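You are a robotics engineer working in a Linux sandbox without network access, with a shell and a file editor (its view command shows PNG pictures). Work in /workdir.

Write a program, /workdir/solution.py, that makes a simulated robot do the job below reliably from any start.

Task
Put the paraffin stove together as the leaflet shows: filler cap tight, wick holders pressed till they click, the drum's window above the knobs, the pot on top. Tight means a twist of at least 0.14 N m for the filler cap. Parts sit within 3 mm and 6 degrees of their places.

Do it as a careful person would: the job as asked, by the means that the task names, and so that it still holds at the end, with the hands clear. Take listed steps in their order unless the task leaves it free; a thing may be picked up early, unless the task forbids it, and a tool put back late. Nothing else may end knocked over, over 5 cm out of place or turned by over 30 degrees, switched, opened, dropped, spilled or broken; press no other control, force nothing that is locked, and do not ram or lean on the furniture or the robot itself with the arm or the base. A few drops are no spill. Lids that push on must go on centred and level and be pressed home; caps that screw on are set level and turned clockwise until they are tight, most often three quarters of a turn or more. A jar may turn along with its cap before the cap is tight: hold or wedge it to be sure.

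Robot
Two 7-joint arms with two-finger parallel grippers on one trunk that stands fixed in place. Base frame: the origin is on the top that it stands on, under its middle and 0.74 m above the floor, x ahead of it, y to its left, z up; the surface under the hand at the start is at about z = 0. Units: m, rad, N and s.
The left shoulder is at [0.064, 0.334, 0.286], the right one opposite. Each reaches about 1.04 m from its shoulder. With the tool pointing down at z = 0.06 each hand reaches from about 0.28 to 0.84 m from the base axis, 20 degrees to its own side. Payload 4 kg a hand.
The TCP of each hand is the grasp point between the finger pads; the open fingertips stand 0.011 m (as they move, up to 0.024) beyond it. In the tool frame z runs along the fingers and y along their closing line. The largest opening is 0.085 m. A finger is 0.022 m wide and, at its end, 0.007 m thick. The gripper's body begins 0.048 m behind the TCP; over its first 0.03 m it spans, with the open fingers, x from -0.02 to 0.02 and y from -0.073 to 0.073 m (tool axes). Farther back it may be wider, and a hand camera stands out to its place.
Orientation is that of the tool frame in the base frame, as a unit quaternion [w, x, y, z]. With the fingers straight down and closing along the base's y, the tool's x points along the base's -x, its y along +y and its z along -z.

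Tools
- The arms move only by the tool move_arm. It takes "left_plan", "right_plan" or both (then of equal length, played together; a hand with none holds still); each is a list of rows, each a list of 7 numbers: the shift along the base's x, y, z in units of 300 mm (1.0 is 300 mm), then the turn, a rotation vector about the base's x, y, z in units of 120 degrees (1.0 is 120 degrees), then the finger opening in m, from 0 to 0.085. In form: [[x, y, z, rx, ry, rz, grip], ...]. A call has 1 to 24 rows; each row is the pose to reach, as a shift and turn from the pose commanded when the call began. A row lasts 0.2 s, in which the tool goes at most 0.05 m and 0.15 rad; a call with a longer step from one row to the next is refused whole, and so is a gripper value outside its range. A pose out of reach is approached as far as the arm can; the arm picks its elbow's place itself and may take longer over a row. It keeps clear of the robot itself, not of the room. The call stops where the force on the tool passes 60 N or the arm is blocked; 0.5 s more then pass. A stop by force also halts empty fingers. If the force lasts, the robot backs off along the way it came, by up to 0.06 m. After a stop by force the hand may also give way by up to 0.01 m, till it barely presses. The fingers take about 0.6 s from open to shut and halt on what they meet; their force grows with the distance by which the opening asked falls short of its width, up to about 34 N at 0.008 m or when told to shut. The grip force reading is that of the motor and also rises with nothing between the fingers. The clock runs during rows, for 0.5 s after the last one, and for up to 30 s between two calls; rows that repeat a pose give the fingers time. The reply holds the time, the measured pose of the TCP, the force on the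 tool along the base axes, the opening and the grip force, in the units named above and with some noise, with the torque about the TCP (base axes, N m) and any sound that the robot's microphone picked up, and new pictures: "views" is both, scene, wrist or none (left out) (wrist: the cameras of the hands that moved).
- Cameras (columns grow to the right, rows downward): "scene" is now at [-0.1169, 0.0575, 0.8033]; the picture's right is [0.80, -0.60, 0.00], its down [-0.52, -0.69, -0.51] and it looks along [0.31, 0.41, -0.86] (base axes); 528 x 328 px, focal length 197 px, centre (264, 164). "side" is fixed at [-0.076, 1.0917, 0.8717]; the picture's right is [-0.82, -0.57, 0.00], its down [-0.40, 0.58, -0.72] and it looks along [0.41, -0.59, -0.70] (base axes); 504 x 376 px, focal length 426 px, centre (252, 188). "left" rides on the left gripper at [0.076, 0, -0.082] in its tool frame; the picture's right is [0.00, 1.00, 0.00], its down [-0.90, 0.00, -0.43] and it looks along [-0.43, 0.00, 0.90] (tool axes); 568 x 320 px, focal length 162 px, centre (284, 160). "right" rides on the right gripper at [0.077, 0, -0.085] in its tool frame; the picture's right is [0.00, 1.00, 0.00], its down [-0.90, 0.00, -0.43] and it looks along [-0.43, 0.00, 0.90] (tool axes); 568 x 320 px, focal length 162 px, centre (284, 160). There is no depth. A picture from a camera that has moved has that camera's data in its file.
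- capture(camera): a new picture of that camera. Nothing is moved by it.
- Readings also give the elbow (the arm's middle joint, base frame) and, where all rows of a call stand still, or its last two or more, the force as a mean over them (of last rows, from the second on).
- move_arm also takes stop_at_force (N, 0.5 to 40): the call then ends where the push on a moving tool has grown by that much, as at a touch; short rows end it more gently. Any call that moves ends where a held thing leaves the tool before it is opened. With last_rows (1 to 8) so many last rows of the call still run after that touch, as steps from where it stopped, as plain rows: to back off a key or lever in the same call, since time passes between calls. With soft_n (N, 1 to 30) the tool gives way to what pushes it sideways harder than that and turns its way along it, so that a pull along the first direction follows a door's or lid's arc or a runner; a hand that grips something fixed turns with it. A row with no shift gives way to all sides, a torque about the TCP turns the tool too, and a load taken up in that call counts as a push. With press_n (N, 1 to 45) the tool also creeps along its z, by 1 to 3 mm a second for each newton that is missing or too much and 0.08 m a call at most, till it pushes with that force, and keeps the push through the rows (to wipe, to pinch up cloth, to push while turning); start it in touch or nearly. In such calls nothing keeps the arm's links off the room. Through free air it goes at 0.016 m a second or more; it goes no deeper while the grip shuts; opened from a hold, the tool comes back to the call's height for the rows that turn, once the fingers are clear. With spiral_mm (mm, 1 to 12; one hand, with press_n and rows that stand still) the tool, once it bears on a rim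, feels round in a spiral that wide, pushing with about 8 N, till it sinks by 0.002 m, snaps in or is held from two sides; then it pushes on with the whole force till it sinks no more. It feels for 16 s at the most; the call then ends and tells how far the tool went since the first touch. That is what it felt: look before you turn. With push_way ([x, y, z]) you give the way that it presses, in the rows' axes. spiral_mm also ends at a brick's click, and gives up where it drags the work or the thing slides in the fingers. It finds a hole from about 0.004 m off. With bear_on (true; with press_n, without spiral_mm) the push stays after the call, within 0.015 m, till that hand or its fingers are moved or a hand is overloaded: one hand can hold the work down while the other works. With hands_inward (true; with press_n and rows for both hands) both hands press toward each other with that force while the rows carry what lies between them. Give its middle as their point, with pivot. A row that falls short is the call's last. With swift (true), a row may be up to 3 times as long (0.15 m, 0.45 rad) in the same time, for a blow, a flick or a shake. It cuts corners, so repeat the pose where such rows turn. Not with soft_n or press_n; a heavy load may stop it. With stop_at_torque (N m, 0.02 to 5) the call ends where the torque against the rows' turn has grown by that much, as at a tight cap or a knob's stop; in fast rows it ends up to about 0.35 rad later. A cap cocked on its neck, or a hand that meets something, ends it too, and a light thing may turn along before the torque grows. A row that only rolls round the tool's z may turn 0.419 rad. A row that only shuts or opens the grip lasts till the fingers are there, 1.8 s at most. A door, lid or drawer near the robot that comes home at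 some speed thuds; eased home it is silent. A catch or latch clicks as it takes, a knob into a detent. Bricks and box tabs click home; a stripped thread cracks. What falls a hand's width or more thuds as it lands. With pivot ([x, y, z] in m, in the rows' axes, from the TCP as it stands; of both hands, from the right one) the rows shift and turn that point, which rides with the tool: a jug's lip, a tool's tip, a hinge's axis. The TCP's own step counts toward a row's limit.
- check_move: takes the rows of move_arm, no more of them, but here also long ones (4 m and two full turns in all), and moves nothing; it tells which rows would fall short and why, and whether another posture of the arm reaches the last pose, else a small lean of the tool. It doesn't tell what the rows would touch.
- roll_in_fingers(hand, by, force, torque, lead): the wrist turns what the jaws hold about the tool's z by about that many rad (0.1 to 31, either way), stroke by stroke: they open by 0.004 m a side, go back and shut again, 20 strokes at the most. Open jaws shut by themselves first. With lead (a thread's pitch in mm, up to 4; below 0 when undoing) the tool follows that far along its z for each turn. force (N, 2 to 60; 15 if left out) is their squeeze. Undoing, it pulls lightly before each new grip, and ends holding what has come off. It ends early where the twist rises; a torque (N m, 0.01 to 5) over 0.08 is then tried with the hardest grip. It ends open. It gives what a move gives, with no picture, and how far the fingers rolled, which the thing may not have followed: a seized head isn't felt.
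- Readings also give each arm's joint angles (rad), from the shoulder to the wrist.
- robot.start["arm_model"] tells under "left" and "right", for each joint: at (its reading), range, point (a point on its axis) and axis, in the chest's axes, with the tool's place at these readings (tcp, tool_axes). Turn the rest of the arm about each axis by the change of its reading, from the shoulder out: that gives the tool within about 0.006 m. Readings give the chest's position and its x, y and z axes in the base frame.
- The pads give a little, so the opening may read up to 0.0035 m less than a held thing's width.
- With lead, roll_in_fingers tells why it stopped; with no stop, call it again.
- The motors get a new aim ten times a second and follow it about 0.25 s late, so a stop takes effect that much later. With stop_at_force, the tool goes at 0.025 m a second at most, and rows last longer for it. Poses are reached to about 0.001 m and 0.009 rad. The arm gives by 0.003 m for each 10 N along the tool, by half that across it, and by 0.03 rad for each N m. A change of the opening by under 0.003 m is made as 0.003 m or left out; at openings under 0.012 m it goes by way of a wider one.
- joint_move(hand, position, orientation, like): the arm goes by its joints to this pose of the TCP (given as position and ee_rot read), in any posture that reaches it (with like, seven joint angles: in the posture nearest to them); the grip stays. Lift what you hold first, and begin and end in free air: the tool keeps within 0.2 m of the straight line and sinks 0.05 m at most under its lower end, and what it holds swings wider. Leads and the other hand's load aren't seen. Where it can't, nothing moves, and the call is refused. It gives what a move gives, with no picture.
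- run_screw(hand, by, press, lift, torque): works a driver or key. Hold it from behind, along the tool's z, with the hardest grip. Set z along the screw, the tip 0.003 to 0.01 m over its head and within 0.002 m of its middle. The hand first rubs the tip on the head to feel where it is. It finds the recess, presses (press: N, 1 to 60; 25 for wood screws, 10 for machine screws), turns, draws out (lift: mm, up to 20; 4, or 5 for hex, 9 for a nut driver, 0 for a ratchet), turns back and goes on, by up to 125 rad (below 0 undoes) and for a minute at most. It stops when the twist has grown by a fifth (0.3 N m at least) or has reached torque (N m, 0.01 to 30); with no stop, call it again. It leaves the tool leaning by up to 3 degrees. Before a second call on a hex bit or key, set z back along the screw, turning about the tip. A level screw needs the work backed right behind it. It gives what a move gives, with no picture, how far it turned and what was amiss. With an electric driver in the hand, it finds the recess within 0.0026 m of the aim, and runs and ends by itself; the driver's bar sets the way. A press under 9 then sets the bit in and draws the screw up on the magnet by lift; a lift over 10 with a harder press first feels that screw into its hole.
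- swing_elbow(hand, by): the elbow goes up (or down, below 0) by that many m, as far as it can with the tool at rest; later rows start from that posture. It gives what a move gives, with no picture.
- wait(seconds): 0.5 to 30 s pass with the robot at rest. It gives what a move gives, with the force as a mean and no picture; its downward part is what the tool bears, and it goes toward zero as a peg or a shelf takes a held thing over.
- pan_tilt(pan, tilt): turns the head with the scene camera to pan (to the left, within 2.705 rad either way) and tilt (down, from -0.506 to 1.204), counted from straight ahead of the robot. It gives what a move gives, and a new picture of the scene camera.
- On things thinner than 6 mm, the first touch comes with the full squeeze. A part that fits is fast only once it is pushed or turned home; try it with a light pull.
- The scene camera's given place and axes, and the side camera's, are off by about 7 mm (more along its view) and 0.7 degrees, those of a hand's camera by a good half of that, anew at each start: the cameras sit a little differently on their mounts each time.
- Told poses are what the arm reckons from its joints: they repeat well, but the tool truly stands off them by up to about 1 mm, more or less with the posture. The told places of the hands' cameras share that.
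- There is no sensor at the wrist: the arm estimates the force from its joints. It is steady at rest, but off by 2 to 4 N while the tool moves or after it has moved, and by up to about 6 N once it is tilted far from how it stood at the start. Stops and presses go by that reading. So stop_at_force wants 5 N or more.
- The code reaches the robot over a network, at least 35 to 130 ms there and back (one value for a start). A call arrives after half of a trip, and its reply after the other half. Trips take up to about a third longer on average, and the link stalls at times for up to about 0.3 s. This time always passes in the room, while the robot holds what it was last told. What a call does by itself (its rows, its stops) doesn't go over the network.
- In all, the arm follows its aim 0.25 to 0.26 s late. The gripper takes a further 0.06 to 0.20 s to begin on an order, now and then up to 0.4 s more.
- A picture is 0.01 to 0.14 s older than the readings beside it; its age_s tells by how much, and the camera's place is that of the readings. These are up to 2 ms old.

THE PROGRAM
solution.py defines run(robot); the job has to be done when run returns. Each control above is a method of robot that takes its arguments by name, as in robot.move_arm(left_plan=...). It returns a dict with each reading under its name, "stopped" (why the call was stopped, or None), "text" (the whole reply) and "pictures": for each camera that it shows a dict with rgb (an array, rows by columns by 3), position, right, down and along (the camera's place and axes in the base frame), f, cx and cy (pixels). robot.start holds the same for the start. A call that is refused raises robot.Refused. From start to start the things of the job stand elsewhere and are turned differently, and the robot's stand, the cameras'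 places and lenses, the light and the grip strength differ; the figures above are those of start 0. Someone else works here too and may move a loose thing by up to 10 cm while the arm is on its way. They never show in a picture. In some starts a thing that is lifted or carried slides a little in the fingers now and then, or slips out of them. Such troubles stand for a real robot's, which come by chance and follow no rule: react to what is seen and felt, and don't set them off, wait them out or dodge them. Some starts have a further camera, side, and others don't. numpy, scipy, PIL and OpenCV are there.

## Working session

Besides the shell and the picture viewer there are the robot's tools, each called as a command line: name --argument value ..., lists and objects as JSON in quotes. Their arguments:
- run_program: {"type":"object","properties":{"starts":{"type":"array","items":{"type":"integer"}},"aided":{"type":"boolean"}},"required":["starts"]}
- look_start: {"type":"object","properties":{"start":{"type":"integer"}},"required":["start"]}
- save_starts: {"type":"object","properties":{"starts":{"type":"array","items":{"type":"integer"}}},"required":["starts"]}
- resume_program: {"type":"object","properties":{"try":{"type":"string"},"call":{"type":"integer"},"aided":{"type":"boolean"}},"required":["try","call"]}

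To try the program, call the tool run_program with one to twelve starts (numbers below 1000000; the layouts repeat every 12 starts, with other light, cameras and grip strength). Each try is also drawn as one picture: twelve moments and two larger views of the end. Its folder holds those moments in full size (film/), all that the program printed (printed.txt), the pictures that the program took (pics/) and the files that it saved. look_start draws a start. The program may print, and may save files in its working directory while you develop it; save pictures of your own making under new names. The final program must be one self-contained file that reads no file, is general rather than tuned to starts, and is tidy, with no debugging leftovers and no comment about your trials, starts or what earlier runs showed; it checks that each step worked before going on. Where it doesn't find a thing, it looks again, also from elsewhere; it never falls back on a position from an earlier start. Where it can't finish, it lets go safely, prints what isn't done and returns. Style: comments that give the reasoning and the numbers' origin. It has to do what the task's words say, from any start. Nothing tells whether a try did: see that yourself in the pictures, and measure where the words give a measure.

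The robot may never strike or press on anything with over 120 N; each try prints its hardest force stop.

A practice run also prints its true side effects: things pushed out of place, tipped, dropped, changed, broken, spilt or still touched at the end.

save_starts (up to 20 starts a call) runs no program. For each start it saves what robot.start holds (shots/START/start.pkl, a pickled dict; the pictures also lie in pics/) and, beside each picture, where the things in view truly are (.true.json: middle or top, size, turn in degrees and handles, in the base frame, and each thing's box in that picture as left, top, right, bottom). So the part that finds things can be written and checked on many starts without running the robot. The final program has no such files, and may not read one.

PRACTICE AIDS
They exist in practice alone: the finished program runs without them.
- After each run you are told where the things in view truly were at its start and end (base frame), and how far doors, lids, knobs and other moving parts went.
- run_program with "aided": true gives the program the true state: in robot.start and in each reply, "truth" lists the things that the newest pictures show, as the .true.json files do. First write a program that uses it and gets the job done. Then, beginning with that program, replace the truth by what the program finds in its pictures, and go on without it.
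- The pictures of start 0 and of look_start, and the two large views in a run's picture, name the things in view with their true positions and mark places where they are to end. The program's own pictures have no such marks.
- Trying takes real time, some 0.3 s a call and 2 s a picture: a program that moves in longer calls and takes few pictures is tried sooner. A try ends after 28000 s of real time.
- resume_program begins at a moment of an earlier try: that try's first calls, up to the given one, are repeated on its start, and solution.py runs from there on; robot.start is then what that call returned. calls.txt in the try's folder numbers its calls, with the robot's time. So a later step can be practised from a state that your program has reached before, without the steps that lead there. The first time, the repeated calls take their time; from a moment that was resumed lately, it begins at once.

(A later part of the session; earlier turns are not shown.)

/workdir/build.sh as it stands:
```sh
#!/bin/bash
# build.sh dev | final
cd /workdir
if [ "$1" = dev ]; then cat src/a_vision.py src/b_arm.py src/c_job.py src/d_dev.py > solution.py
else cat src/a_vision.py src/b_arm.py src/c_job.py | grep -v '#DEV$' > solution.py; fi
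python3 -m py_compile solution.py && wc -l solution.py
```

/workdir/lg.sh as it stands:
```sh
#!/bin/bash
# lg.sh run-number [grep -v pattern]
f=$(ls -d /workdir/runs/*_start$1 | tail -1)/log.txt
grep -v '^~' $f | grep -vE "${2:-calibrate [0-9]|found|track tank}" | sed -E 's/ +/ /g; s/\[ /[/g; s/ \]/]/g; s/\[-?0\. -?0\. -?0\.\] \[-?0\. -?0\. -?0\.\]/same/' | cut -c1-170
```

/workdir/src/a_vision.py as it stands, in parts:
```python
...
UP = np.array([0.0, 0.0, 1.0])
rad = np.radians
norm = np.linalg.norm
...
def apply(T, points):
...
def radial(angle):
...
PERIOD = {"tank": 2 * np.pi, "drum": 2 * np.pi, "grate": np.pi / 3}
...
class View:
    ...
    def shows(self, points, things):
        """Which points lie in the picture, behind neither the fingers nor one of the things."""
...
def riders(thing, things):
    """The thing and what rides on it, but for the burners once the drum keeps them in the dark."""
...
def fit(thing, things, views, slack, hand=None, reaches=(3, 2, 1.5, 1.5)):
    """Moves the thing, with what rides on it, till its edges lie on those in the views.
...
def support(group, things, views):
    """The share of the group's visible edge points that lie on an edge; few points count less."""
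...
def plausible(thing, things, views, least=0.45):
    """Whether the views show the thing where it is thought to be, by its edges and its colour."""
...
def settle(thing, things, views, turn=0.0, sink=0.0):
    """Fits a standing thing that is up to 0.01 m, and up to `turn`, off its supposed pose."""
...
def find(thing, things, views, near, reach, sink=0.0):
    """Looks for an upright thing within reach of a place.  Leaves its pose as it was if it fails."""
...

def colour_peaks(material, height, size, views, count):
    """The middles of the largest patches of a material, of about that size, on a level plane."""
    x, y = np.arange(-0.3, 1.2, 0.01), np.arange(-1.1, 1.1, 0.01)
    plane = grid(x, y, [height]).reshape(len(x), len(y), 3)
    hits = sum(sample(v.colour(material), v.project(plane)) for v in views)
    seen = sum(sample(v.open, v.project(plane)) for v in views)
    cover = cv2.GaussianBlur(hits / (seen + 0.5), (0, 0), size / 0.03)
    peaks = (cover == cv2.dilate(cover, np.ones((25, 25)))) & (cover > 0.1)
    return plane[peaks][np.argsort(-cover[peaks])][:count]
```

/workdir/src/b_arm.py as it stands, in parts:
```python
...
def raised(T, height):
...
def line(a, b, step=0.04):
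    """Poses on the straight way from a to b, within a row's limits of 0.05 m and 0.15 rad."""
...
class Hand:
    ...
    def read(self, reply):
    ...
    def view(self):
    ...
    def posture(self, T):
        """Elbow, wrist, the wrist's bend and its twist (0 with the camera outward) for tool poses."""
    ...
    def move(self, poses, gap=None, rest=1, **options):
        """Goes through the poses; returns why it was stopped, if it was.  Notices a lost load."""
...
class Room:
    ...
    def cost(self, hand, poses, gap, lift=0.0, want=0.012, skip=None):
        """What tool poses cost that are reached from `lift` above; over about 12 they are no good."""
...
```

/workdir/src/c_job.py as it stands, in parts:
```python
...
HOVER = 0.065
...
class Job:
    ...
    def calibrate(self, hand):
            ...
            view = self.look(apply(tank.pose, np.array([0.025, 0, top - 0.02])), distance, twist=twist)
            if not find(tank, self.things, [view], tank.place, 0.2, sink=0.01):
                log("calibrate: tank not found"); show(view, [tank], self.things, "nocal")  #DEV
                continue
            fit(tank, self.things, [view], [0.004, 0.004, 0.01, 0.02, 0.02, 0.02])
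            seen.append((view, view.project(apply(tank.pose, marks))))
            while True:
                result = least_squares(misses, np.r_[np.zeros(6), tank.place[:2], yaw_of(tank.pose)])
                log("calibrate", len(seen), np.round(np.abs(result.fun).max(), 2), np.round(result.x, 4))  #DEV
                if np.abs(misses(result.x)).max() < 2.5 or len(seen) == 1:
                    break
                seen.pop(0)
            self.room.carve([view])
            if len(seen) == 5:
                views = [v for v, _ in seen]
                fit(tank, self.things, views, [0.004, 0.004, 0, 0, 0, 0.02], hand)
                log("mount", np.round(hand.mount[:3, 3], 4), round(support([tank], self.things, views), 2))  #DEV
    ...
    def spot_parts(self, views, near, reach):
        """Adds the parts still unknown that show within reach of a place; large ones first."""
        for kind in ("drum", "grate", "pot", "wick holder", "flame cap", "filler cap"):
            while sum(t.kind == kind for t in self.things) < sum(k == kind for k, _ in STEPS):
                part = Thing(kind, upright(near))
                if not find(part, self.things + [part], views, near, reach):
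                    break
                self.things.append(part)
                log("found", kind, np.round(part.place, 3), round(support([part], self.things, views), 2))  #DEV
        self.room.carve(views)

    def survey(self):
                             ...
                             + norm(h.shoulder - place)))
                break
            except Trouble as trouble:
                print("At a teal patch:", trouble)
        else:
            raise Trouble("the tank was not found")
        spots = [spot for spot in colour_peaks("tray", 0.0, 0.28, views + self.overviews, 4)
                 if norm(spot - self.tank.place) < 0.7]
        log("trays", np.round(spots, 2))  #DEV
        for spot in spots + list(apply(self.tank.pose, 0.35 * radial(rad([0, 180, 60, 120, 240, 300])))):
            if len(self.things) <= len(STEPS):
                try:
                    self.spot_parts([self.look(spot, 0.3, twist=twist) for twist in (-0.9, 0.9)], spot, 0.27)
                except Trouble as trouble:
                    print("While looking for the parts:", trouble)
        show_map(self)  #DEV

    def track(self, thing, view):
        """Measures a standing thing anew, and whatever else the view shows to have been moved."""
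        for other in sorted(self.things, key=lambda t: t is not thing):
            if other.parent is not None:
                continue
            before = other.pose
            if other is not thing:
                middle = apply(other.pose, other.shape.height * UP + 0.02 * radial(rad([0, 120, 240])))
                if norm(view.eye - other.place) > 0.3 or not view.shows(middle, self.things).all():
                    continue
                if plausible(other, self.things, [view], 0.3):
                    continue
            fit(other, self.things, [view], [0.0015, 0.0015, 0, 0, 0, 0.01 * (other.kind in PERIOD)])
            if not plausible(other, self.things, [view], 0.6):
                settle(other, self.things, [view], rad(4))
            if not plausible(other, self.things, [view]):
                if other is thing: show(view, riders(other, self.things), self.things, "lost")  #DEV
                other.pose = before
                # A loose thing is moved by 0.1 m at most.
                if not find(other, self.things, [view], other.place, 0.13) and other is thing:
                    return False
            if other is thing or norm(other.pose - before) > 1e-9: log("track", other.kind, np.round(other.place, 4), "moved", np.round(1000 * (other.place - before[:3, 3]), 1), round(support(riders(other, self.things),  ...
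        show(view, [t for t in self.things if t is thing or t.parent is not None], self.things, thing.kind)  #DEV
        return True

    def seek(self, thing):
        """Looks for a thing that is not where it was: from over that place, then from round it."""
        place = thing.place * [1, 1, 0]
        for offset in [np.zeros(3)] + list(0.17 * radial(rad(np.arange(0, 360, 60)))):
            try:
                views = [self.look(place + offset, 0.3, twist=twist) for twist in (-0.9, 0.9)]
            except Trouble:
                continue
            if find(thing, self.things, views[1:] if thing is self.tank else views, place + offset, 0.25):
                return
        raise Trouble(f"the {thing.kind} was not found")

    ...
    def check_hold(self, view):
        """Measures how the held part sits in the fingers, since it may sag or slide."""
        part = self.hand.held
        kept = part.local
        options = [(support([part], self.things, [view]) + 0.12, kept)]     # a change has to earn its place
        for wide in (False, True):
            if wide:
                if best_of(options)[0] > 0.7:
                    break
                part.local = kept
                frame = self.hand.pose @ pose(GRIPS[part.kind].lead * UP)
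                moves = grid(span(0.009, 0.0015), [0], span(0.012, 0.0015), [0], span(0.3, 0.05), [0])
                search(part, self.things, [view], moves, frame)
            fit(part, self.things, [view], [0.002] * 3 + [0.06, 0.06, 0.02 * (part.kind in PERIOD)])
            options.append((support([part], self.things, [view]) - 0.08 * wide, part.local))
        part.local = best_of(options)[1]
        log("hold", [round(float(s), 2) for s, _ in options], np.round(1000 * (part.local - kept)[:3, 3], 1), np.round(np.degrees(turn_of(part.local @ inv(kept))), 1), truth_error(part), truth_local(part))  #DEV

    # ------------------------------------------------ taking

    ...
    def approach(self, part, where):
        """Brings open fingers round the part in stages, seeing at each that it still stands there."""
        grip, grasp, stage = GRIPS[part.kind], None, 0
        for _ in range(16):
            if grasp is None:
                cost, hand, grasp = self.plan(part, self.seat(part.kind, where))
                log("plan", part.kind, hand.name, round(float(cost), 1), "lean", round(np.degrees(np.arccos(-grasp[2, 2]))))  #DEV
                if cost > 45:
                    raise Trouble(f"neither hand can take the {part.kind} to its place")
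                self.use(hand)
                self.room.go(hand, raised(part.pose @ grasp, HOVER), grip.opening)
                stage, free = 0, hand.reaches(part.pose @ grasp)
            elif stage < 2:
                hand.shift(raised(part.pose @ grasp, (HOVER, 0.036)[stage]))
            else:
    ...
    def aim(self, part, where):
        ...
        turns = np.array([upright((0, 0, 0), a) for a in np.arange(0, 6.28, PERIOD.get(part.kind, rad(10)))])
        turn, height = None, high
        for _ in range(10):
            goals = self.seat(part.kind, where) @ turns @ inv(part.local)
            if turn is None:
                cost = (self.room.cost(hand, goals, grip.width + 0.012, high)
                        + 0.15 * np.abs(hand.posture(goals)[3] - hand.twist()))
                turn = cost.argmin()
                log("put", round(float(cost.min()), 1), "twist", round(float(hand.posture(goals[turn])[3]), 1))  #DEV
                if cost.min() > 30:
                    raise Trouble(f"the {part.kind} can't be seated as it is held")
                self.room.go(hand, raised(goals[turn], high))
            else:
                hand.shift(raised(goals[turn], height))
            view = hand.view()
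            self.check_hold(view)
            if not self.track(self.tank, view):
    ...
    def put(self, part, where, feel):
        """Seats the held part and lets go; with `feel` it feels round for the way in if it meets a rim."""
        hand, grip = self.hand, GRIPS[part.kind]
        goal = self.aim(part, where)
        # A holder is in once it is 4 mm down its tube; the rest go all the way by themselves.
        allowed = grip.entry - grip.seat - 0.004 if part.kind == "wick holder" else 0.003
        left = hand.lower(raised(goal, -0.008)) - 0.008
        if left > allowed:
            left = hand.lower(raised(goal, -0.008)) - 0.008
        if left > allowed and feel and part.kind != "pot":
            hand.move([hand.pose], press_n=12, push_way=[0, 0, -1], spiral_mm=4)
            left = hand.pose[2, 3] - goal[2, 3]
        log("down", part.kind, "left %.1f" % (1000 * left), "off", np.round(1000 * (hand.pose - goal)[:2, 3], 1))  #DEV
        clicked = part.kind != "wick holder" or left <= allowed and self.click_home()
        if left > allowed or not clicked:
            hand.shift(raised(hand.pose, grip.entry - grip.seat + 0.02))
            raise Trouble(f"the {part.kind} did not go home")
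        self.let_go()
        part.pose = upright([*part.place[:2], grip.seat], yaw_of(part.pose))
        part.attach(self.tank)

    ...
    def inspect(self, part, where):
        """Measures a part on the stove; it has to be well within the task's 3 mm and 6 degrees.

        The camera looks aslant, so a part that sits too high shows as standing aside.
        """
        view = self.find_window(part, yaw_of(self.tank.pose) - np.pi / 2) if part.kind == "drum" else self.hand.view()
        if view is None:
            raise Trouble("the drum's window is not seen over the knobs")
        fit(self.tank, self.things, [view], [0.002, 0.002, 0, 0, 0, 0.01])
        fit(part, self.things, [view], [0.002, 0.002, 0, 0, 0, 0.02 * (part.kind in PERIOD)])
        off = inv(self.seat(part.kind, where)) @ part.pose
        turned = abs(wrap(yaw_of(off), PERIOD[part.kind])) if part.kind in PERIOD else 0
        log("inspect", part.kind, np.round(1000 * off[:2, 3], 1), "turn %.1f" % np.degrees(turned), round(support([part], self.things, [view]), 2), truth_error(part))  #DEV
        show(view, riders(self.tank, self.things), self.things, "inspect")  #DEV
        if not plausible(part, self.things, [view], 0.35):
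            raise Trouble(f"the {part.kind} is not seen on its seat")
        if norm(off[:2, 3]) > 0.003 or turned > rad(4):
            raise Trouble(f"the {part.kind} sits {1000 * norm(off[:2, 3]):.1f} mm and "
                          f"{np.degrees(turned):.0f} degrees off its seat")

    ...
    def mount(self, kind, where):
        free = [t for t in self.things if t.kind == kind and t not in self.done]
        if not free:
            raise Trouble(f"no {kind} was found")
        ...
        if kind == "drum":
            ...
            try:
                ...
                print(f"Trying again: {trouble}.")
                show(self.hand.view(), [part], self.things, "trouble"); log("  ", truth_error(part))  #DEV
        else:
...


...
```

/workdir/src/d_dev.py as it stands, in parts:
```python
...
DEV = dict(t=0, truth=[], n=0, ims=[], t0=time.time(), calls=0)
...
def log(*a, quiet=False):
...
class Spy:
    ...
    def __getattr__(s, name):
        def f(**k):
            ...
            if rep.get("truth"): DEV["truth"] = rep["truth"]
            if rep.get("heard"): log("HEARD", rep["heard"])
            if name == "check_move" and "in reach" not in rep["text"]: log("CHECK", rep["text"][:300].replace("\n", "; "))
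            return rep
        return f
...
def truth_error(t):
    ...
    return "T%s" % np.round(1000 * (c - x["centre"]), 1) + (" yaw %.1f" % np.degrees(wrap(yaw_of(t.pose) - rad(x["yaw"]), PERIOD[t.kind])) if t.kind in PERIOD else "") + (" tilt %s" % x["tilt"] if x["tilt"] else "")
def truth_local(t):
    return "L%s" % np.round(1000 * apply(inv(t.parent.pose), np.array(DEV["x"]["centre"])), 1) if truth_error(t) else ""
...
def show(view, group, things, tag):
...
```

```bash
cd /workdir && python3 - <<'E'
s=open('src/a_vision.py').read()
s=s.replace('''def colour_peaks(''','''def follow(thing, things, views):
    """Measures a standing thing anew; tells if it still shows.  It is moved by 0.1 m at most."""
    before, kept = thing.pose, support(riders(thing, things), things, views)
    fit(thing, things, views, [0.0015, 0.0015, 0, 0, 0, 0.01 * (thing.kind in PERIOD)])
    if plausible(thing, things, views, max(0.65, kept - 0.1)):
        return True
    settle(thing, things, views, rad(4))
    if plausible(thing, things, views, max(0.45, kept + 0.15)):
        return True
    thing.pose = before     # a poor view is no reason to change a good measure
    return plausible(thing, things, views, 0.33) or find(thing, things, views, thing.place, 0.13)


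def colour_peaks(''')
open('src/a_vision.py','w').write(s)
s=open('src/c_job.py').read()
def swap(a,b,new):
    global s
    i=s.index(a);j=s.index(b,i);s=s[:i]+new+s[j:]
swap('    def track(','    def seek(','''    def track(self, thing, view):
        """Measures a standing thing anew, and whatever else the view shows to have been moved."""
        before = thing.pose  #DEV
        seen = follow(thing, self.things, [view])
        log("track" if seen else "LOST", thing.kind, np.round(thing.place, 3), "moved", np.round(1000 * (thing.place - before[:3, 3])[:2], 1), round(support(riders(thing, self.things), self.things, [view]), 2), truth_error(thing), quiet=seen and norm(thing.place - before[:3, 3]) < 0.002)  #DEV
        show(view, [t for t in self.things if t is thing or t.parent is not None], self.things, thing.kind if seen else "lost")  #DEV
        for other in self.things:
            top = apply(other.pose, other.shape.height * UP + 0.02 * radial(rad([0, 120, 240])))
            if (other is not thing and other.parent is None and norm(view.eye - other.place) < 0.3
                    and view.shows(top, self.things).all() and not plausible(other, self.things, [view], 0.3)):
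                before = other.pose  #DEV
                follow(other, self.things, [view])
                log("  other", other.kind, np.round(1000 * (other.place - before[:3, 3])[:2], 1), truth_error(other), quiet=norm(other.pose - before) < 1e-6)  #DEV
        return seen

''')
s=s.replace('truth_error(part), truth_local(part))  #DEV\n\n    # ------------------------------------------------ taking','truth_error(part), truth_local(part), quiet=part.local is kept and truth_size(part) < 1.5)  #DEV\n\n    # ------------------------------------------------ taking')
s=s.replace('''truth_error(part), truth_local(part))  #DEV
        hand.move(line(hand.pose, raised(hand.pose, HOVER), 0.025))''','''truth_error(part), truth_local(part), quiet=truth_size(part) < 1.5)  #DEV
        hand.move(line(hand.pose, raised(hand.pose, HOVER), 0.025))''')
s=s.replace('''np.round(1000 * (hand.pose - goal)[:2, 3], 1))  #DEV''','''np.round(1000 * (hand.pose - goal)[:2, 3], 1), quiet=(0.006 < left < 0.012 if part.kind == "wick holder" else abs(left) < 0.0015))  #DEV''')
s=s.replace('''round(np.degrees(np.arccos(-grasp[2, 2]))))  #DEV''','''round(np.degrees(np.arccos(-grasp[2, 2]))), quiet=cost < 6)  #DEV''')
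s=s.replace('''round(float(hand.posture(goals[turn])[3]), 1))  #DEV''','''round(float(hand.posture(goals[turn])[3]), 1), quiet=cost.min() < 6)  #DEV''')
s=s.replace('''np.round(result.x, 4))  #DEV''','''np.round(result.x, 4), quiet=np.abs(result.fun).max() < 1)  #DEV''')
s=s.replace('''round(support([part], self.things, views), 2))  #DEV''','''round(support([part], self.things, views), 2), truth_error(part), quiet=truth_size(part) < 2)  #DEV''')
s=s.replace('''log("trays", np.round(spots, 2))''','''log("trays", np.round(spots, 2)[:, :2].tolist())''')
s=s.replace('''round(support([part], self.things, [view]), 2), truth_error(part))  #DEV
        show(view, riders(self.tank''','''round(support([part], self.things, [view]), 2), truth_error(part), quiet=norm(off[:2, 3]) < 0.0018 and turned < 0.035 and truth_size(part) < 1.5)  #DEV
        show(view, riders(self.tank''')
s=s.replace('''show(self.hand.view(), [part], self.things, "trouble"); log("  ", truth_error(part))''','''show(self.hand.view(), [part], self.things, "trouble"); log("TROUBLE", trouble, truth_error(part))''')
open('src/c_job.py','w').write(s)
s=open('src/d_dev.py').read()
s=s.replace('def truth_local(t):','''def truth_size(t):
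    if not truth_error(t): return 0
    c = apply(t.pose, np.array([0.033, -0.0066, 0.039]) if t.kind == "tank" else t.shape.height / 2 * UP)
    return max(1000 * norm(c - DEV["x"]["centre"]), DEV["x"]["tilt"] / 1.5)
def truth_local(t):''')
s=s.replace('log("HEARD", rep["heard"])','log("HEARD", rep["heard"], quiet="press_n" in k and rep["heard"] in ("snap", ["snap"]))')
s=s.replace('''log("CHECK", rep["text"][:300].replace("\\n", "; "))''','''log("CHECK", rep["text"][:300].replace("\\n", "; "))''')
open('src/d_dev.py','w').write(s)
E
./build.sh dev; sed -i 's/calibrate \[0-9\]|found|track tank/XXXX/' lg.sh
```

```text
1519 solution.py
```

run_program --starts '[3,4,5,7,10,11]' --aided true

```text
start 3: the program ran to its end; ended at 474 s after 295 calls; force stops 0; side effects: none; picture: runs/015_start3/film.png
truly, at the start (base frame, m): stove tank middle [0.351, 0.467, 0.039], turned -80.0 degrees; flame cap middle [0.318, 0.224, 0.034], turned -94.0 degrees; flame cap middle [0.314, 0.154, 0.034], turned -94.0 degrees; flame cap middle [0.309, 0.085, 0.034], turned -94.0 degrees; stove drum middle [0.427, 0.841, 0.061], turned -45.0 degrees; pot grate middle [0.28, 0.751, 0.017], turned -95.0 degrees; stone dizi pot middle [0.411, 0.106, 0.06], turned -94.0 degrees; wick holder middle [0.243, 0.229, 0.024], turned -94.0 degrees; wick holder middle [0.239, 0.159, 0.024], turned -94.0 degrees; wick holder middle [0.234, 0.089, 0.024], turned -94.0 degrees; filler cap middle [0.266, 0.03, 0.017], turned -94.0 degrees; stove leaflet middle [0.679, 0.406, 0.133], turned -92.0 degrees; right stove tray middle [0.367, 0.128, 0.007], turned -94.0 degrees; left stove tray middle [0.374, 0.794, 0.007], turned -95.0 degrees; yellow t-shirt middle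 [0.201, -0.159, 0.033], its own corners (two of the hem, then the upper outer ends) [[0.137, -0.154, 0.001], [0.175, -0.164, 0.001], [0.226, -0.252, 0.001], [0.151, -0.08, 0.001]], the middle of its top edge [0.298, -0.175, 0.002], 22% lying open
truly, at the end (base frame, m): stove tank middle [0.351, 0.467, 0.039], turned -80.0 degrees; flame cap middle [0.329, 0.529, 0.083], turned -33.0 degrees; flame cap middle [0.341, 0.466, 0.083], turned -33.0 degrees; flame cap middle [0.388, 0.508, 0.083], turned -23.0 degrees; stove drum middle [0.353, 0.501, 0.105], turned -77.0 degrees; pot grate middle [0.354, 0.501, 0.162], turned -139.0 degrees; stone dizi pot middle [0.354, 0.5, 0.227], turned -33.0 degrees; wick holder middle [0.34, 0.466, 0.068], turned -174.0 degrees; wick holder middle [0.389, 0.508, 0.068], turned -43.0 degrees; wick holder middle [0.328, 0.529, 0.068], turned 6.0 degrees; filler cap middle [0.375, 0.377, 0.073], turned 148.0 degrees; folded red t-shirt middle [0.151, -0.54, 0.01], turned -91.0 degrees; left stove tray middle [0.374, 0.794, 0.007], turned -95.0 degrees
The stove is together.

start 4: the program crashed; ended at 538 s after 340 calls; force stops 0; side effects: none; picture: runs/015_start4/film.png
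truly, at the start (base frame, m): stove tank middle [0.51, 0.004, 0.039], turned 169.0 degrees; flame cap middle [0.294, 0.035, 0.034], turned -179.0 degrees; flame cap middle [0.224, 0.034, 0.034], turned -179.0 degrees; flame cap middle [0.155, 0.032, 0.034], turned -179.0 degrees; stove drum middle [0.884, -0.12, 0.061], turned -143.0 degrees; pot grate middle [0.814, 0.038, 0.017], turned 167.0 degrees; stone dizi pot middle [0.185, -0.067, 0.06], turned -179.0 degrees; wick holder middle [0.293, 0.11, 0.024], turned -179.0 degrees; wick holder middle [0.223, 0.108, 0.024], turned -179.0 degrees; wick holder middle [0.153, 0.107, 0.024], turned -179.0 degrees; filler cap middle [0.096, 0.071, 0.017], turned -179.0 degrees; stove leaflet middle [0.41, -0.328, 0.133], turned -180.0 degrees; right stove tray middle [0.202, -0.022, 0.007], turned -179.0 degrees
truly, at the end (base frame, m): stove tank middle [0.51, 0.004, 0.039], turned 169.0 degrees; flame cap middle [0.534, -0.046, 0.083], turned -169.0 degrees; flame cap middle [0.515, 0.014, 0.083], turned -148.0 degrees; flame cap middle [0.577, 0.003, 0.083], turned -130.0 degrees; stove drum middle [0.54, -0.01, 0.105], turned 170.0 degrees; pot grate middle [0.814, 0.038, 0.017], turned 167.0 degrees; stone dizi pot middle [0.185, -0.067, 0.06], turned -179.0 degrees; wick holder middle [0.534, -0.046, 0.068], turned -160.0 degrees; wick holder middle [0.513, 0.014, 0.068], turned -77.0 degrees; wick holder middle [0.576, 0.003, 0.068], turned -109.0 degrees; filler cap middle [0.418, 0.014, 0.073], turned 32.0 degrees; stove leaflet middle [0.41, -0.328, 0.133], turned -180.0 degrees; right stove tray middle [0.202, -0.022, 0.007], turned -179.0 degrees; left stove tray middle [0.844, -0.062, 0.007], turned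 167.0 degrees
Trying again: the drum sits 0.2 mm and 123 degrees off its seat.
Trying again: the right hand did not get where it was sent (it fell short).
Trying again: the right hand did not get where it was sent (it fell short).
Trying again: the drum can't be seated as it is held.
Trying again: the drum can't be seated as it is held.
Stopped: the drum could not be seated. Not done: drum, grate, pot
Traceback (most recent call last):
  File "solution.py", line 1456, in run
    job.park(hand)
    ~~~~~~~~^^^^^^
  File "solution.py", line 1002, in park
    self.room.go(hand, pose(place) @ facing(azimuth + np.pi, 0), OPEN)
    ~~~~~~~~~~~~^^^^^^^^^^^^^^^^^^^^^^^^^^^^^^^^^^^^^^^^^^^^^^^^^^^^^^
  File "solution.py", line 937, in go
    raise Trouble(f"the {hand.name} hand did not get where it was sent ({stopped or 'it fell short'})")
<run_path>.Trouble: the right hand did not get where it was sent (the arm fell short)

start 5: the program ran to its end; ended at 490 s after 309 calls; force stops 0; side effects: none; picture: runs/015_start5/film.png
truly, at the start (base frame, m): stove tank middle [0.31, 0.429, 0.039], turned -92.0 degrees; flame cap middle [0.302, 0.175, 0.034], turned -93.0 degrees; flame cap middle [0.297, 0.105, 0.034], turned -93.0 degrees; flame cap middle [0.293, 0.035, 0.034], turned -93.0 degrees; stove drum middle [0.409, 0.788, 0.061], turned -36.0 degrees; pot grate middle [0.278, 0.676, 0.017], turned -86.0 degrees; stone dizi pot middle [0.395, 0.057, 0.06], turned -93.0 degrees; wick holder middle [0.227, 0.179, 0.024], turned -93.0 degrees; wick holder middle [0.223, 0.109, 0.024], turned -93.0 degrees; wick holder middle [0.218, 0.04, 0.024], turned -93.0 degrees; filler cap middle [0.25, -0.02, 0.017], turned -93.0 degrees; right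 stove tray middle [0.351, 0.079, 0.007], turned -93.0 degrees; left stove tray middle [0.364, 0.733, 0.007], turned -86.0 degrees; stove leaflet middle [0.659, 0.352, 0.133], turned -88.0 degrees; yellow t-shirt middle [0.201, -0.209, 0.033], its own corners (two of the hem, then the upper outer ends) [[0.137, -0.204, 0.001], [0.175, -0.214, 0.001], [0.226, -0.302, 0.001], [0.151, -0.13, 0.001]], the middle of its top edge [0.298, -0.225, 0.002], 22% lying open
truly, at the end (base frame, m): stove tank middle [0.31, 0.429, 0.039], turned -91.0 degrees; flame cap middle [0.355, 0.461, 0.083], turned -35.0 degrees; flame cap middle [0.298, 0.429, 0.083], turned -35.0 degrees; flame cap middle [0.301, 0.494, 0.083], turned -4.0 degrees; stove drum middle [0.318, 0.462, 0.105], turned -91.0 degrees; pot grate middle [0.318, 0.461, 0.162], turned -92.0 degrees; stone dizi pot middle [0.317, 0.461, 0.227], turned -26.0 degrees; wick holder middle [0.355, 0.461, 0.068], turned -55.0 degrees; wick holder middle [0.299, 0.43, 0.068], turned -14.0 degrees; wick holder middle [0.3, 0.494, 0.068], turned 24.0 degrees; filler cap middle [0.315, 0.336, 0.073], turned 147.0 degrees; folded red t-shirt middle [0.151, -0.59, 0.01], turned -91.0 degrees; left stove tray middle [0.364, 0.733, 0.007], turned -86.0 degrees
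The stove is together.

start 7: the program ran to its end; ended at 88 s after 45 calls; force stops 0; side effects: none; picture: runs/015_start7/film.png
truly, at the start (base frame, m): stove tank middle [0.242, 0.008, 0.039], turned -63.0 degrees; flame cap middle [0.269, -0.23, 0.034], turned -94.0 degrees; flame cap middle [0.264, -0.3, 0.034], turned -94.0 degrees; flame cap middle [0.259, -0.369, 0.034], turned -94.0 degrees; stove drum middle [0.351, 0.409, 0.061], turned -36.0 degrees; pot grate middle [0.221, 0.295, 0.017], turned -86.0 degrees; stone dizi pot middle [0.361, -0.349, 0.06], turned -94.0 degrees; wick holder middle [0.194, -0.225, 0.024], turned -94.0 degrees; wick holder middle [0.189, -0.294, 0.024], turned -94.0 degrees; wick holder middle [0.184, -0.364, 0.024], turned -94.0 degrees; filler cap middle [0.215, -0.424, 0.017], turned -94.0 degrees; stove leaflet middle [0.624, -0.072, 0.133], turned -90.0 degrees; right stove tray middle [0.317, -0.327, 0.007], turned -94.0 degrees; yellow t-shirt middle [0.151, -0.609, 0.033], its own corners (two of the hem, then the upper outer ends) [[0.087, -0.604, 0.001], [0.125, -0.614, 0.001], [0.176, -0.702, 0.001], [0.101, -0.53, 0.001]], the middle of its top edge [0.248, -0.625, 0.002], 22% lying open
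truly, at the end (base frame, m): stove tank middle [0.242, 0.008, 0.039], turned -63.0 degrees; flame cap middle [0.269, -0.23, 0.034], turned -94.0 degrees; flame cap middle [0.264, -0.3, 0.034], turned -94.0 degrees; flame cap middle [0.259, -0.369, 0.034], turned -94.0 degrees; stove drum middle [0.351, 0.409, 0.061], turned -36.0 degrees; pot grate middle [0.221, 0.295, 0.017], turned -86.0 degrees; stone dizi pot middle [0.361, -0.349, 0.06], turned -94.0 degrees; wick holder middle [0.231, -0.104, 0.068], turned -95.0 degrees; wick holder middle [0.189, -0.294, 0.024], turned -94.0 degrees; wick holder middle [0.184, -0.364, 0.024], turned -94.0 degrees; filler cap middle [0.215, -0.424, 0.017], turned -94.0 degrees; yellow t-shirt middle [0.151, -0.609, 0.033], its own corners (two of the hem, then the upper outer ends) [[0.087, -0.604, 0.001], [0.125, -0.614, 0.001], [0.176, -0.702, 0.001], [0.101, -0.53, 0.001]], the middle of its top edge [0.248, -0.625, 0.002], 22% lying open
Trying again: the right hand did not get where it was sent (it fell short).
Trying again: the right hand did not get where it was sent (it fell short).
Trying again: the right hand did not get where it was sent (it fell short).
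Trying again: the right hand did not get where it was sent (it fell short).
Trying again: the right hand did not get where it was sent (it fell short).
Stopped: the wick holder could not be seated. Not done: wick holder, wick holder, wick holder, filler cap, flame cap, flame cap, flame cap, drum, grate, pot

start 10: the program ran to its end; ended at 538 s after 332 calls; force stops 0; side effects: none; picture: runs/015_start10/film.png
truly, at the start (base frame, m): stove tank middle [0.241, 0.466, 0.039], turned -94.0 degrees; flame cap middle [0.254, 0.218, 0.034], turned -89.0 degrees; flame cap middle [0.255, 0.149, 0.034], turned -89.0 degrees; flame cap middle [0.256, 0.079, 0.034], turned -89.0 degrees; stove drum middle [0.357, 0.849, 0.061], turned -47.0 degrees; pot grate middle [0.208, 0.762, 0.017], turned -97.0 degrees; stone dizi pot middle [0.356, 0.108, 0.06], turned -89.0 degrees; wick holder middle [0.179, 0.217, 0.024], turned -89.0 degrees; wick holder middle [0.18, 0.148, 0.024], turned -89.0 degrees; wick holder middle [0.181, 0.078, 0.024], turned -89.0 degrees; filler cap middle [0.217, 0.021, 0.017], turned -89.0 degrees; right stove tray middle [0.31, 0.126, 0.007], turned -89.0 degrees; stove leaflet middle [0.632, 0.4, 0.133], turned -92.0 degrees; yellow t-shirt middle [0.151, -0.159, 0.033], its own corners (two of the hem, then the upper outer ends) [[0.087, -0.154, 0.001], [0.125, -0.164, 0.001], [0.176, -0.252, 0.001], [0.101, -0.08, 0.001]], the middle of its top edge [0.248, -0.175, 0.002], 22% lying open; left stove tray middle [0.304, 0.802, 0.007], turned -97.0 degrees
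truly, at the end (base frame, m): stove tank middle [0.241, 0.466, 0.039], turned -94.0 degrees; flame cap middle [0.23, 0.468, 0.083], turned -22.0 degrees; flame cap middle [0.235, 0.532, 0.083], turned 8.0 degrees; flame cap middle [0.288, 0.497, 0.083], turned -1.0 degrees; stove drum middle [0.252, 0.5, 0.105], turned -94.0 degrees; pot grate middle [0.252, 0.501, 0.162], turned -154.0 degrees; stone dizi pot middle [0.251, 0.501, 0.227], turned -12.0 degrees; wick holder middle [0.231, 0.468, 0.068], turned -13.0 degrees; wick holder middle [0.235, 0.532, 0.068], turned 28.0 degrees; wick holder middle [0.288, 0.496, 0.068], turned 31.0 degrees; filler cap middle [0.243, 0.373, 0.073], turned -177.0 degrees; folded red t-shirt middle [0.101, -0.54, 0.01], turned -91.0 degrees; left stove tray middle [0.303, 0.802, 0.007], turned -97.0 degrees
Trying again: the filler cap did not go home.
The stove is together.

start 11: the program ran to its end; ended at 505 s after 321 calls; force stops 0; side effects: none; picture: runs/015_start11/film.png
truly, at the start (base frame, m): stove tank middle [0.261, 0.121, 0.039], turned -82.0 degrees; flame cap middle [0.264, -0.136, 0.034], turned -96.0 degrees; flame cap middle [0.257, -0.205, 0.034], turned -96.0 degrees; flame cap middle [0.25, -0.274, 0.034], turned -96.0 degrees; stove drum middle [0.412, 0.484, 0.061], turned -46.0 degrees; pot grate middle [0.265, 0.395, 0.017], turned -96.0 degrees; stone dizi pot middle [0.352, -0.256, 0.06], turned -96.0 degrees; wick holder middle [0.189, -0.128, 0.024], turned -96.0 degrees; wick holder middle [0.182, -0.198, 0.024], turned -96.0 degrees; wick holder middle [0.175, -0.267, 0.024], turned -96.0 degrees; filler cap middle [0.205, -0.328, 0.017], turned -96.0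 degrees; stove leaflet middle [0.614, 0.05, 0.133], turned -90.0 degrees; right stove tray middle [0.309, -0.233, 0.007], turned -96.0 degrees
truly, at the end (base frame, m): stove tank middle [0.261, 0.121, 0.039], turned -82.0 degrees; flame cap middle [0.249, 0.12, 0.083], turned -77.0 degrees; flame cap middle [0.241, 0.184, 0.083], turned -67.0 degrees; flame cap middle [0.3, 0.16, 0.083], turned -57.0 degrees; stove drum middle [0.263, 0.156, 0.105], turned -81.0 degrees; pot grate middle [0.264, 0.156, 0.162], turned -142.0 degrees; stone dizi pot middle [0.263, 0.156, 0.227], turned -77.0 degrees; wick holder middle [0.241, 0.184, 0.068], turned -108.0 degrees; wick holder middle [0.3, 0.16, 0.068], turned -48.0 degrees; wick holder middle [0.25, 0.12, 0.068], turned -168.0 degrees; filler cap middle [0.281, 0.03, 0.073], turned 102.0 degrees; yellow t-shirt middle [0.151, -0.509, 0.033], its own corners (two of the hem, then the upper outer ends) [[0.087, -0.504, 0.001], [0.125, -0.514, 0.001], [0.176, -0.602, 0.001], [0.101, -0.43, 0.001]], the middle of its top edge [0.248, -0.525, 0.002], 22% lying open; left stove tray middle [0.359, 0.437, 0.007], turned -96.0 degrees
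The stove is together.
```

```bash
cd /workdir; for s in 3 5 10 11; do echo "== $s"; ./lg.sh $s "mount|trays|stroke|window" ; done
```

```text
== 3
 69.8 c28 other wick holder [-0.3 -1.5] T[0.2 -0.9 0.]
 102.4 c52 other flame cap [0.3 -1.2] T[0.8 -1.3 -0.9]
 124.2 c67 inspect wick holder [0.3 -0.] turn 0.0 0.76 T[1.3 1. 0.]
 136.4 c75 other flame cap [0. -1.5] T[0.6 -1.5 -0.9]
 291.6 c162 turn 62 902 True -0.09 0.23 yaw 148.0 z 0.062 T[1.8 0.4 0.] yaw 0.3
 301.6 c168 other pot [0.8 -1.] T[0.6 -1.1 0.]
 321.5 c183 inspect flame cap [0.1 -0.3] turn 0.0 0.84 T[1.5 -0.5 -0.9]
 332.8 c192 shut 0.0407 0.94 T[0.6 -1.2 -0.8] L[-1.3 -0.6 17.9]
 346.2 c203 inspect flame cap [-0.3 0.5] turn 0.0 0.86 T[1.4 0.4 -0.9]
 357.2 c212 shut 0.0407 0.41 T[1.4 -0.7 -0.8] L[-0.9 -0.8 18.]
 362.1 c215 hold [0.46, 0.8] [-0.9 0.2 -0.1] [0.1 -0.2 0.] T[0.7 -0.3 -0.6] L[-0.5 -0.6 18.1]
 372.7 c225 inspect flame cap [-0.1 0.9] turn 0.0 0.9 T[1.5 0.8 -0.9]
 403.2 c242 hold [0.8, 0.91] [0.6 0.5 -0.1] [-0.2 -0.1 0.] T[1.1 -0.1 -0.2] yaw -3.4 L[-0. -68.2 50.2]
 432.5 c262 shut 0.0532 0.78 T[0.4 1.6 0.] yaw -0.6 L[-1. -0.3 15.5]
 441.5 c269 hold [0.9, 0.82] same T[1.6 -0.4 0.2] yaw 0.2 L[-0.3 -1.3 15.7]
 473.6 c295 END real 369 s, cpu 39 s
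== 5
 70.2 c30 other wick holder [-0.7 -1.4] T[-0.6 -0.9 0.]
 73.1 c32 other wick holder [-0.7 -1.1] T[-1.3 -0.1 0.]
 121.2 c67 down wick holder left 5.9 off [-0.3 -0.5]
 141.7 c80 other filler cap [0.1 -1.3] T[-0.9 -1.3 -0.5]
 143.0 c82 shut 0.0304 0.46 T[-1. -0.7 -1.] L[-0.1 -0.9 14.1]
 149.1 c85 hold [0.35, 0.61, 0.51] [-0.8 0.6 -0.8] [-1.1 -0.9 -0.] T[-0.8 -1.9 0.1] L[0.7 -0. 14.4]
 168.5 c98 other flame cap [-57.3 15.6] T[0.4 -0.4 -0.9]
 187.1 c114 inspect filler cap [1.1 -0.1] turn 0.0 0.62 T[-0.6 -1.6 -0.5]
 298.6 c169 turn 40 880 True 0.02 0.07 yaw 166.0 z 0.062 T[0.8 -0.2 0.] yaw -0.8
 305.3 c175 turn 19 899 False 0.29 0.28 yaw 147.0 z 0.062 T[0.7 -0.2 0.] yaw -0.7
 315.8 c182 other flame cap [-0.7 2.2] T[-0.2 -0.2 -0.9]
 481.0 c301 hold [0.84, 0.85] [0.3 0.3 -0.7] [0.3 0. 0.] T[0.2 -0.6 1.3] L[0.4 -0.5 40.5]
 489.6 c309 END real 395 s, cpu 40 s
== 10
 48.8 c20 found wick holder [0.182 0.076 0.006] 0.83 T[1.2 -2.3 0.]
 48.8 c20 found wick holder [0.181 0.146 0.006] 0.79 T[0.6 -2.3 0.]
 48.8 c20 found filler cap [0.218 0.019 0.006] 0.87 T[1.4 -2.5 -0.5]
 76.0 c29 track wick holder [0.181 0.078 0.006] moved [-1.7 2.1] 0.8 T[-0.4 -0.2 0.]
 76.0 c29 other filler cap [-14. -4.5] T[-12.7 -6.9 -0.5]
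 90.8 c39 hold [0.49, 0.56, 0.51] [-0.8 0.3 0.2] [0.9 -0.5 -0.2] T[-0.5 -0.5 -0.3] L[0.9 0.1 14.1]
 110.7 c54 other filler cap [14. 6.6] T[1.3 -0.3 -0.5]
 113.6 c57 other flame cap [-0.2 1.] T[0.3 -0.5 -0.9]
 125.5 c64 hold [0.75, 0.76] [-0.2 0.7 -0.1] [0.2 0. -0.1] T[0.7 0.4 -0.] L[0.4 0. 14.3]
 141.0 c76 plan wick holder left 6.7 lean 20
 147.2 c79 other flame cap [0.3 1.2] T[0.3 0.5 -0.9]
 195.3 c112 hold [0.83, 0.98] [-1. 0.8 1.2] [0.3 0.5 -0.1] T[-1.1 -1.1 -1.2] L[0.1 -0.2 19.4]
 198.5 c116 hold [0.81, 0.65] same T[-1.7 -0.7 -0.9] tilt 1 L[0.7 0.2 19.5]
 201.8 c118 down filler cap left 3.8 off [0.6 0.5]
 203.4 c120 TROUBLE the filler cap did not go home T[-0.4 -0.8 -1.]
 205.0 c122 hold [0.78, 1.0] [-1.1 -0.2 0.4] [0.2 0. -0.1] T[-2. -1.2 -1.5] L[-0.3 -0.3 19.2]
 207.9 c126 hold [0.8, 0.68] same T[-2.3 -0.4 -0.8] L[0.1 0.5 19.8]
 220.3 c130 down filler cap left -1.7 off [-2. -1.4]
 222.9 c133 inspect filler cap [1. -1.5] turn 0.0 0.65 T[-0.7 -0. -0.5]
 311.8 c179 turn 69 609 True 0.13 0.03 yaw 111.0 z 0.064 T[-0.7 -0.1 0.] yaw 1.3
 355.5 c204 turn 90 899 False 0.14 0.23 yaw -177.0 z 0.062 T[0.4 -0.1 0.] yaw 1.3
 366.6 c211 other pot [-1.4 0.6] T[-1. 0.9 0.]
 378.3 c218 hold [0.71, 0.88] [0. 0.9 -0.1] [0.2 -0.1 0.] T[0.2 -0.2 -0.] L[0.1 0.5 18.5]
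 406.3 c238 hold [0.74, 0.99] [-0.4 1. -0.3] [0. -0.3 0.] T[-0.1 -0.9 -0.7] L[0.4 0.1 18.3]
 432.7 c259 hold [0.71, 0.81] [-0.6 0.7 -0.3] [-0.1 -0.5 0.] T[0.9 -0.5 -0.4] L[1.9 -0.3 17.5]
 470.0 c283 hold [0.55, 0.92] [-0.7 0.9 0.2] [-0.2 -0. 0.] T[-0.3 -1. 0.5] yaw 0.2 tilt 1 L[-0.1 -68. 50.6]
 505.1 c305 hold [0.55, 0.83] [-0.2 0.9 -0.1] [0.1 -0. -0.9] T[0.4 -0.7 -0.1] yaw 0.9 L[-0.2 0.1 16.2]
 529.3 c324 hold [0.77, 0.84] [0.1 0.8 -0.] [0.2 0.2 0.] T[0.8 -0.3 0.6] L[-0.5 0.1 40.5]
 537.8 c332 END real 425 s, cpu 41 s
== 11
 63.3 c25 found wick holder [0.177 -0.266 0.006] 0.8 T[2.5 0.6 0.]
 63.3 c25 found flame cap [0.252 -0.273 0.006] 0.82 T[2. 0.9 -0.9]
 77.3 c35 shut 0.0319 0.39 T[1.9 0.3 -0.] L[-0.6 1.5 15.]
 83.3 c38 hold [0.43, 0.6, 0.52] [-0.7 -0. 1.6] [0.4 -0.5 -0.1] T[0.3 0.9 -0.9] L[-0.6 0.9 15.6]
 102.3 c53 other wick holder [1.1 1.1] T[3.5 1.7 0.]
 112.0 c60 hold [0.51, 0.54, 0.45] [-1.2 0. 1.8] [0.5 -0.4 -0.1] T[-0.5 0.3 -0.8] L[-0.5 -0. 15.3]
 128.2 c73 route left 4.2 (0, 0, 0.012, 0.0, 0.21)
 133.4 c76 track wick holder [0.177 -0.267 0.006] moved [-1.6 -1.8] 0.83 T[1.9 -0. 0.]
 140.8 c83 shut 0.0319 0.67 T[1.7 -0.2 -0.] L[-0.4 1. 14.7]
 142.6 c84 route left 4.2 (0, 0, 0.012, 0.0, -1.25)
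 146.4 c86 hold [0.62, 0.77] [-0.6 0.1 1.3] [0.4 -0.3 -0.1] T[0.3 0.9 -1.3] tilt 1 L[1.3 0.3 14.3]
 168.1 c101 other flame cap [-1. -1.1] T[1. -0.2 -0.9]
 180.8 c111 hold [0.64, 0.82] [0. -0. 0.8] [0.2 -0.8 0.] T[0.4 0.1 -0.2] L[-0.3 -0.1 21.2]
 203.0 c129 turn 45 45 True 0.0 0.02 yaw -122.0 z 0.067 T[1.3 0.9 0.] yaw 0.6
 211.0 c136 turn 20 65 False -0.08 0.11 yaw -141.0 z 0.067 T[1.6 0.4 0.] yaw 0.6
 314.3 c183 turn 120 906 False 0.26 0.33 yaw 102.0 z 0.062 T[1.5 0.7 0.] yaw 0.6
 328.6 c193 shut 0.0408 0.81 T[1. -1.1 -0.8] L[-1.7 0.6 17.9]
 335.2 c196 hold [0.78, 0.86] [-1.2 0.1 1.4] [0.2 -0.7 -0.] T[0.3 0.2 -1.3] L[-1.4 0.5 18.8]
 336.5 c199 hold [0.93, 0.81] same T[1. 0.5 -1.5] tilt 1 L[-1.8 1.1 18.6]
 343.4 c204 inspect flame cap [1.1 0.6] turn 0.0 0.93 T[1.5 -0.5 -0.9]
 348.9 c207 other pot [-1.1 -1.6] T[0.2 -0.5 0.]
 355.8 c213 shut 0.0404 0.64 T[1.7 -0.4 -0.8] L[1.4 1.3 17.7]
 361.1 c216 hold [0.74, 0.91] [-1.2 0.2 1.3] [0.5 -1.2 -0.1] T[0.6 -0.7 -0.4] L[0.8 0.1 19.4]
 363.1 c219 hold [1.02, 0.9] same T[0.9 -0.5 -1.3] tilt 1 L[0.6 0.5 18.4]
 385.6 c235 hold [0.91, 0.98] [-1.3 0.1 1.] [-0.1 -1. -0.] T[-0.4 -0.2 -0.6] L[-1. -0.2 19.9]
 422.6 c261 hold [0.45, 0.89] [-0.5 -0.9 4.2] [0.6 -0.4 0.] T[1.1 -1. 0.2] yaw -0.4 tilt 1 L[-1.2 67.2 54.6]
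 441.0 c275 track tank [0.262 0.157 0.] moved [-2.3 1.6] 0.82 T[-0.4 2.1 0.] yaw 0.7
 441.0 c275 inspect drum [0.1 0.4] turn 2.9 0.84 T[-0.5 0.7 0.] yaw -3.4
 441.0 c275 plan grate left 8.1 lean 10
 465.7 c289 hold [0.39, 0.4, 0.77] [-1.8 0.1 2.1] [0.4 -10.1 -0.1] T[0.5 -0.4 -0.7] yaw 0.4 tilt 9 L[-0. -0. 17.8]
 488.9 c309 route left 7.7 (0.24, 0, 0.016, 4.4, 0.32)
 493.5 c311 hold [0.77, 0.91] [-0.2 -0.8 1.1] [0.4 -0.2 0.] T[0.4 -0.7 -0.3] tilt 1 L[-1.4 -0.4 40.9]
 505.4 c321 END real 392 s, cpu 45 s
```

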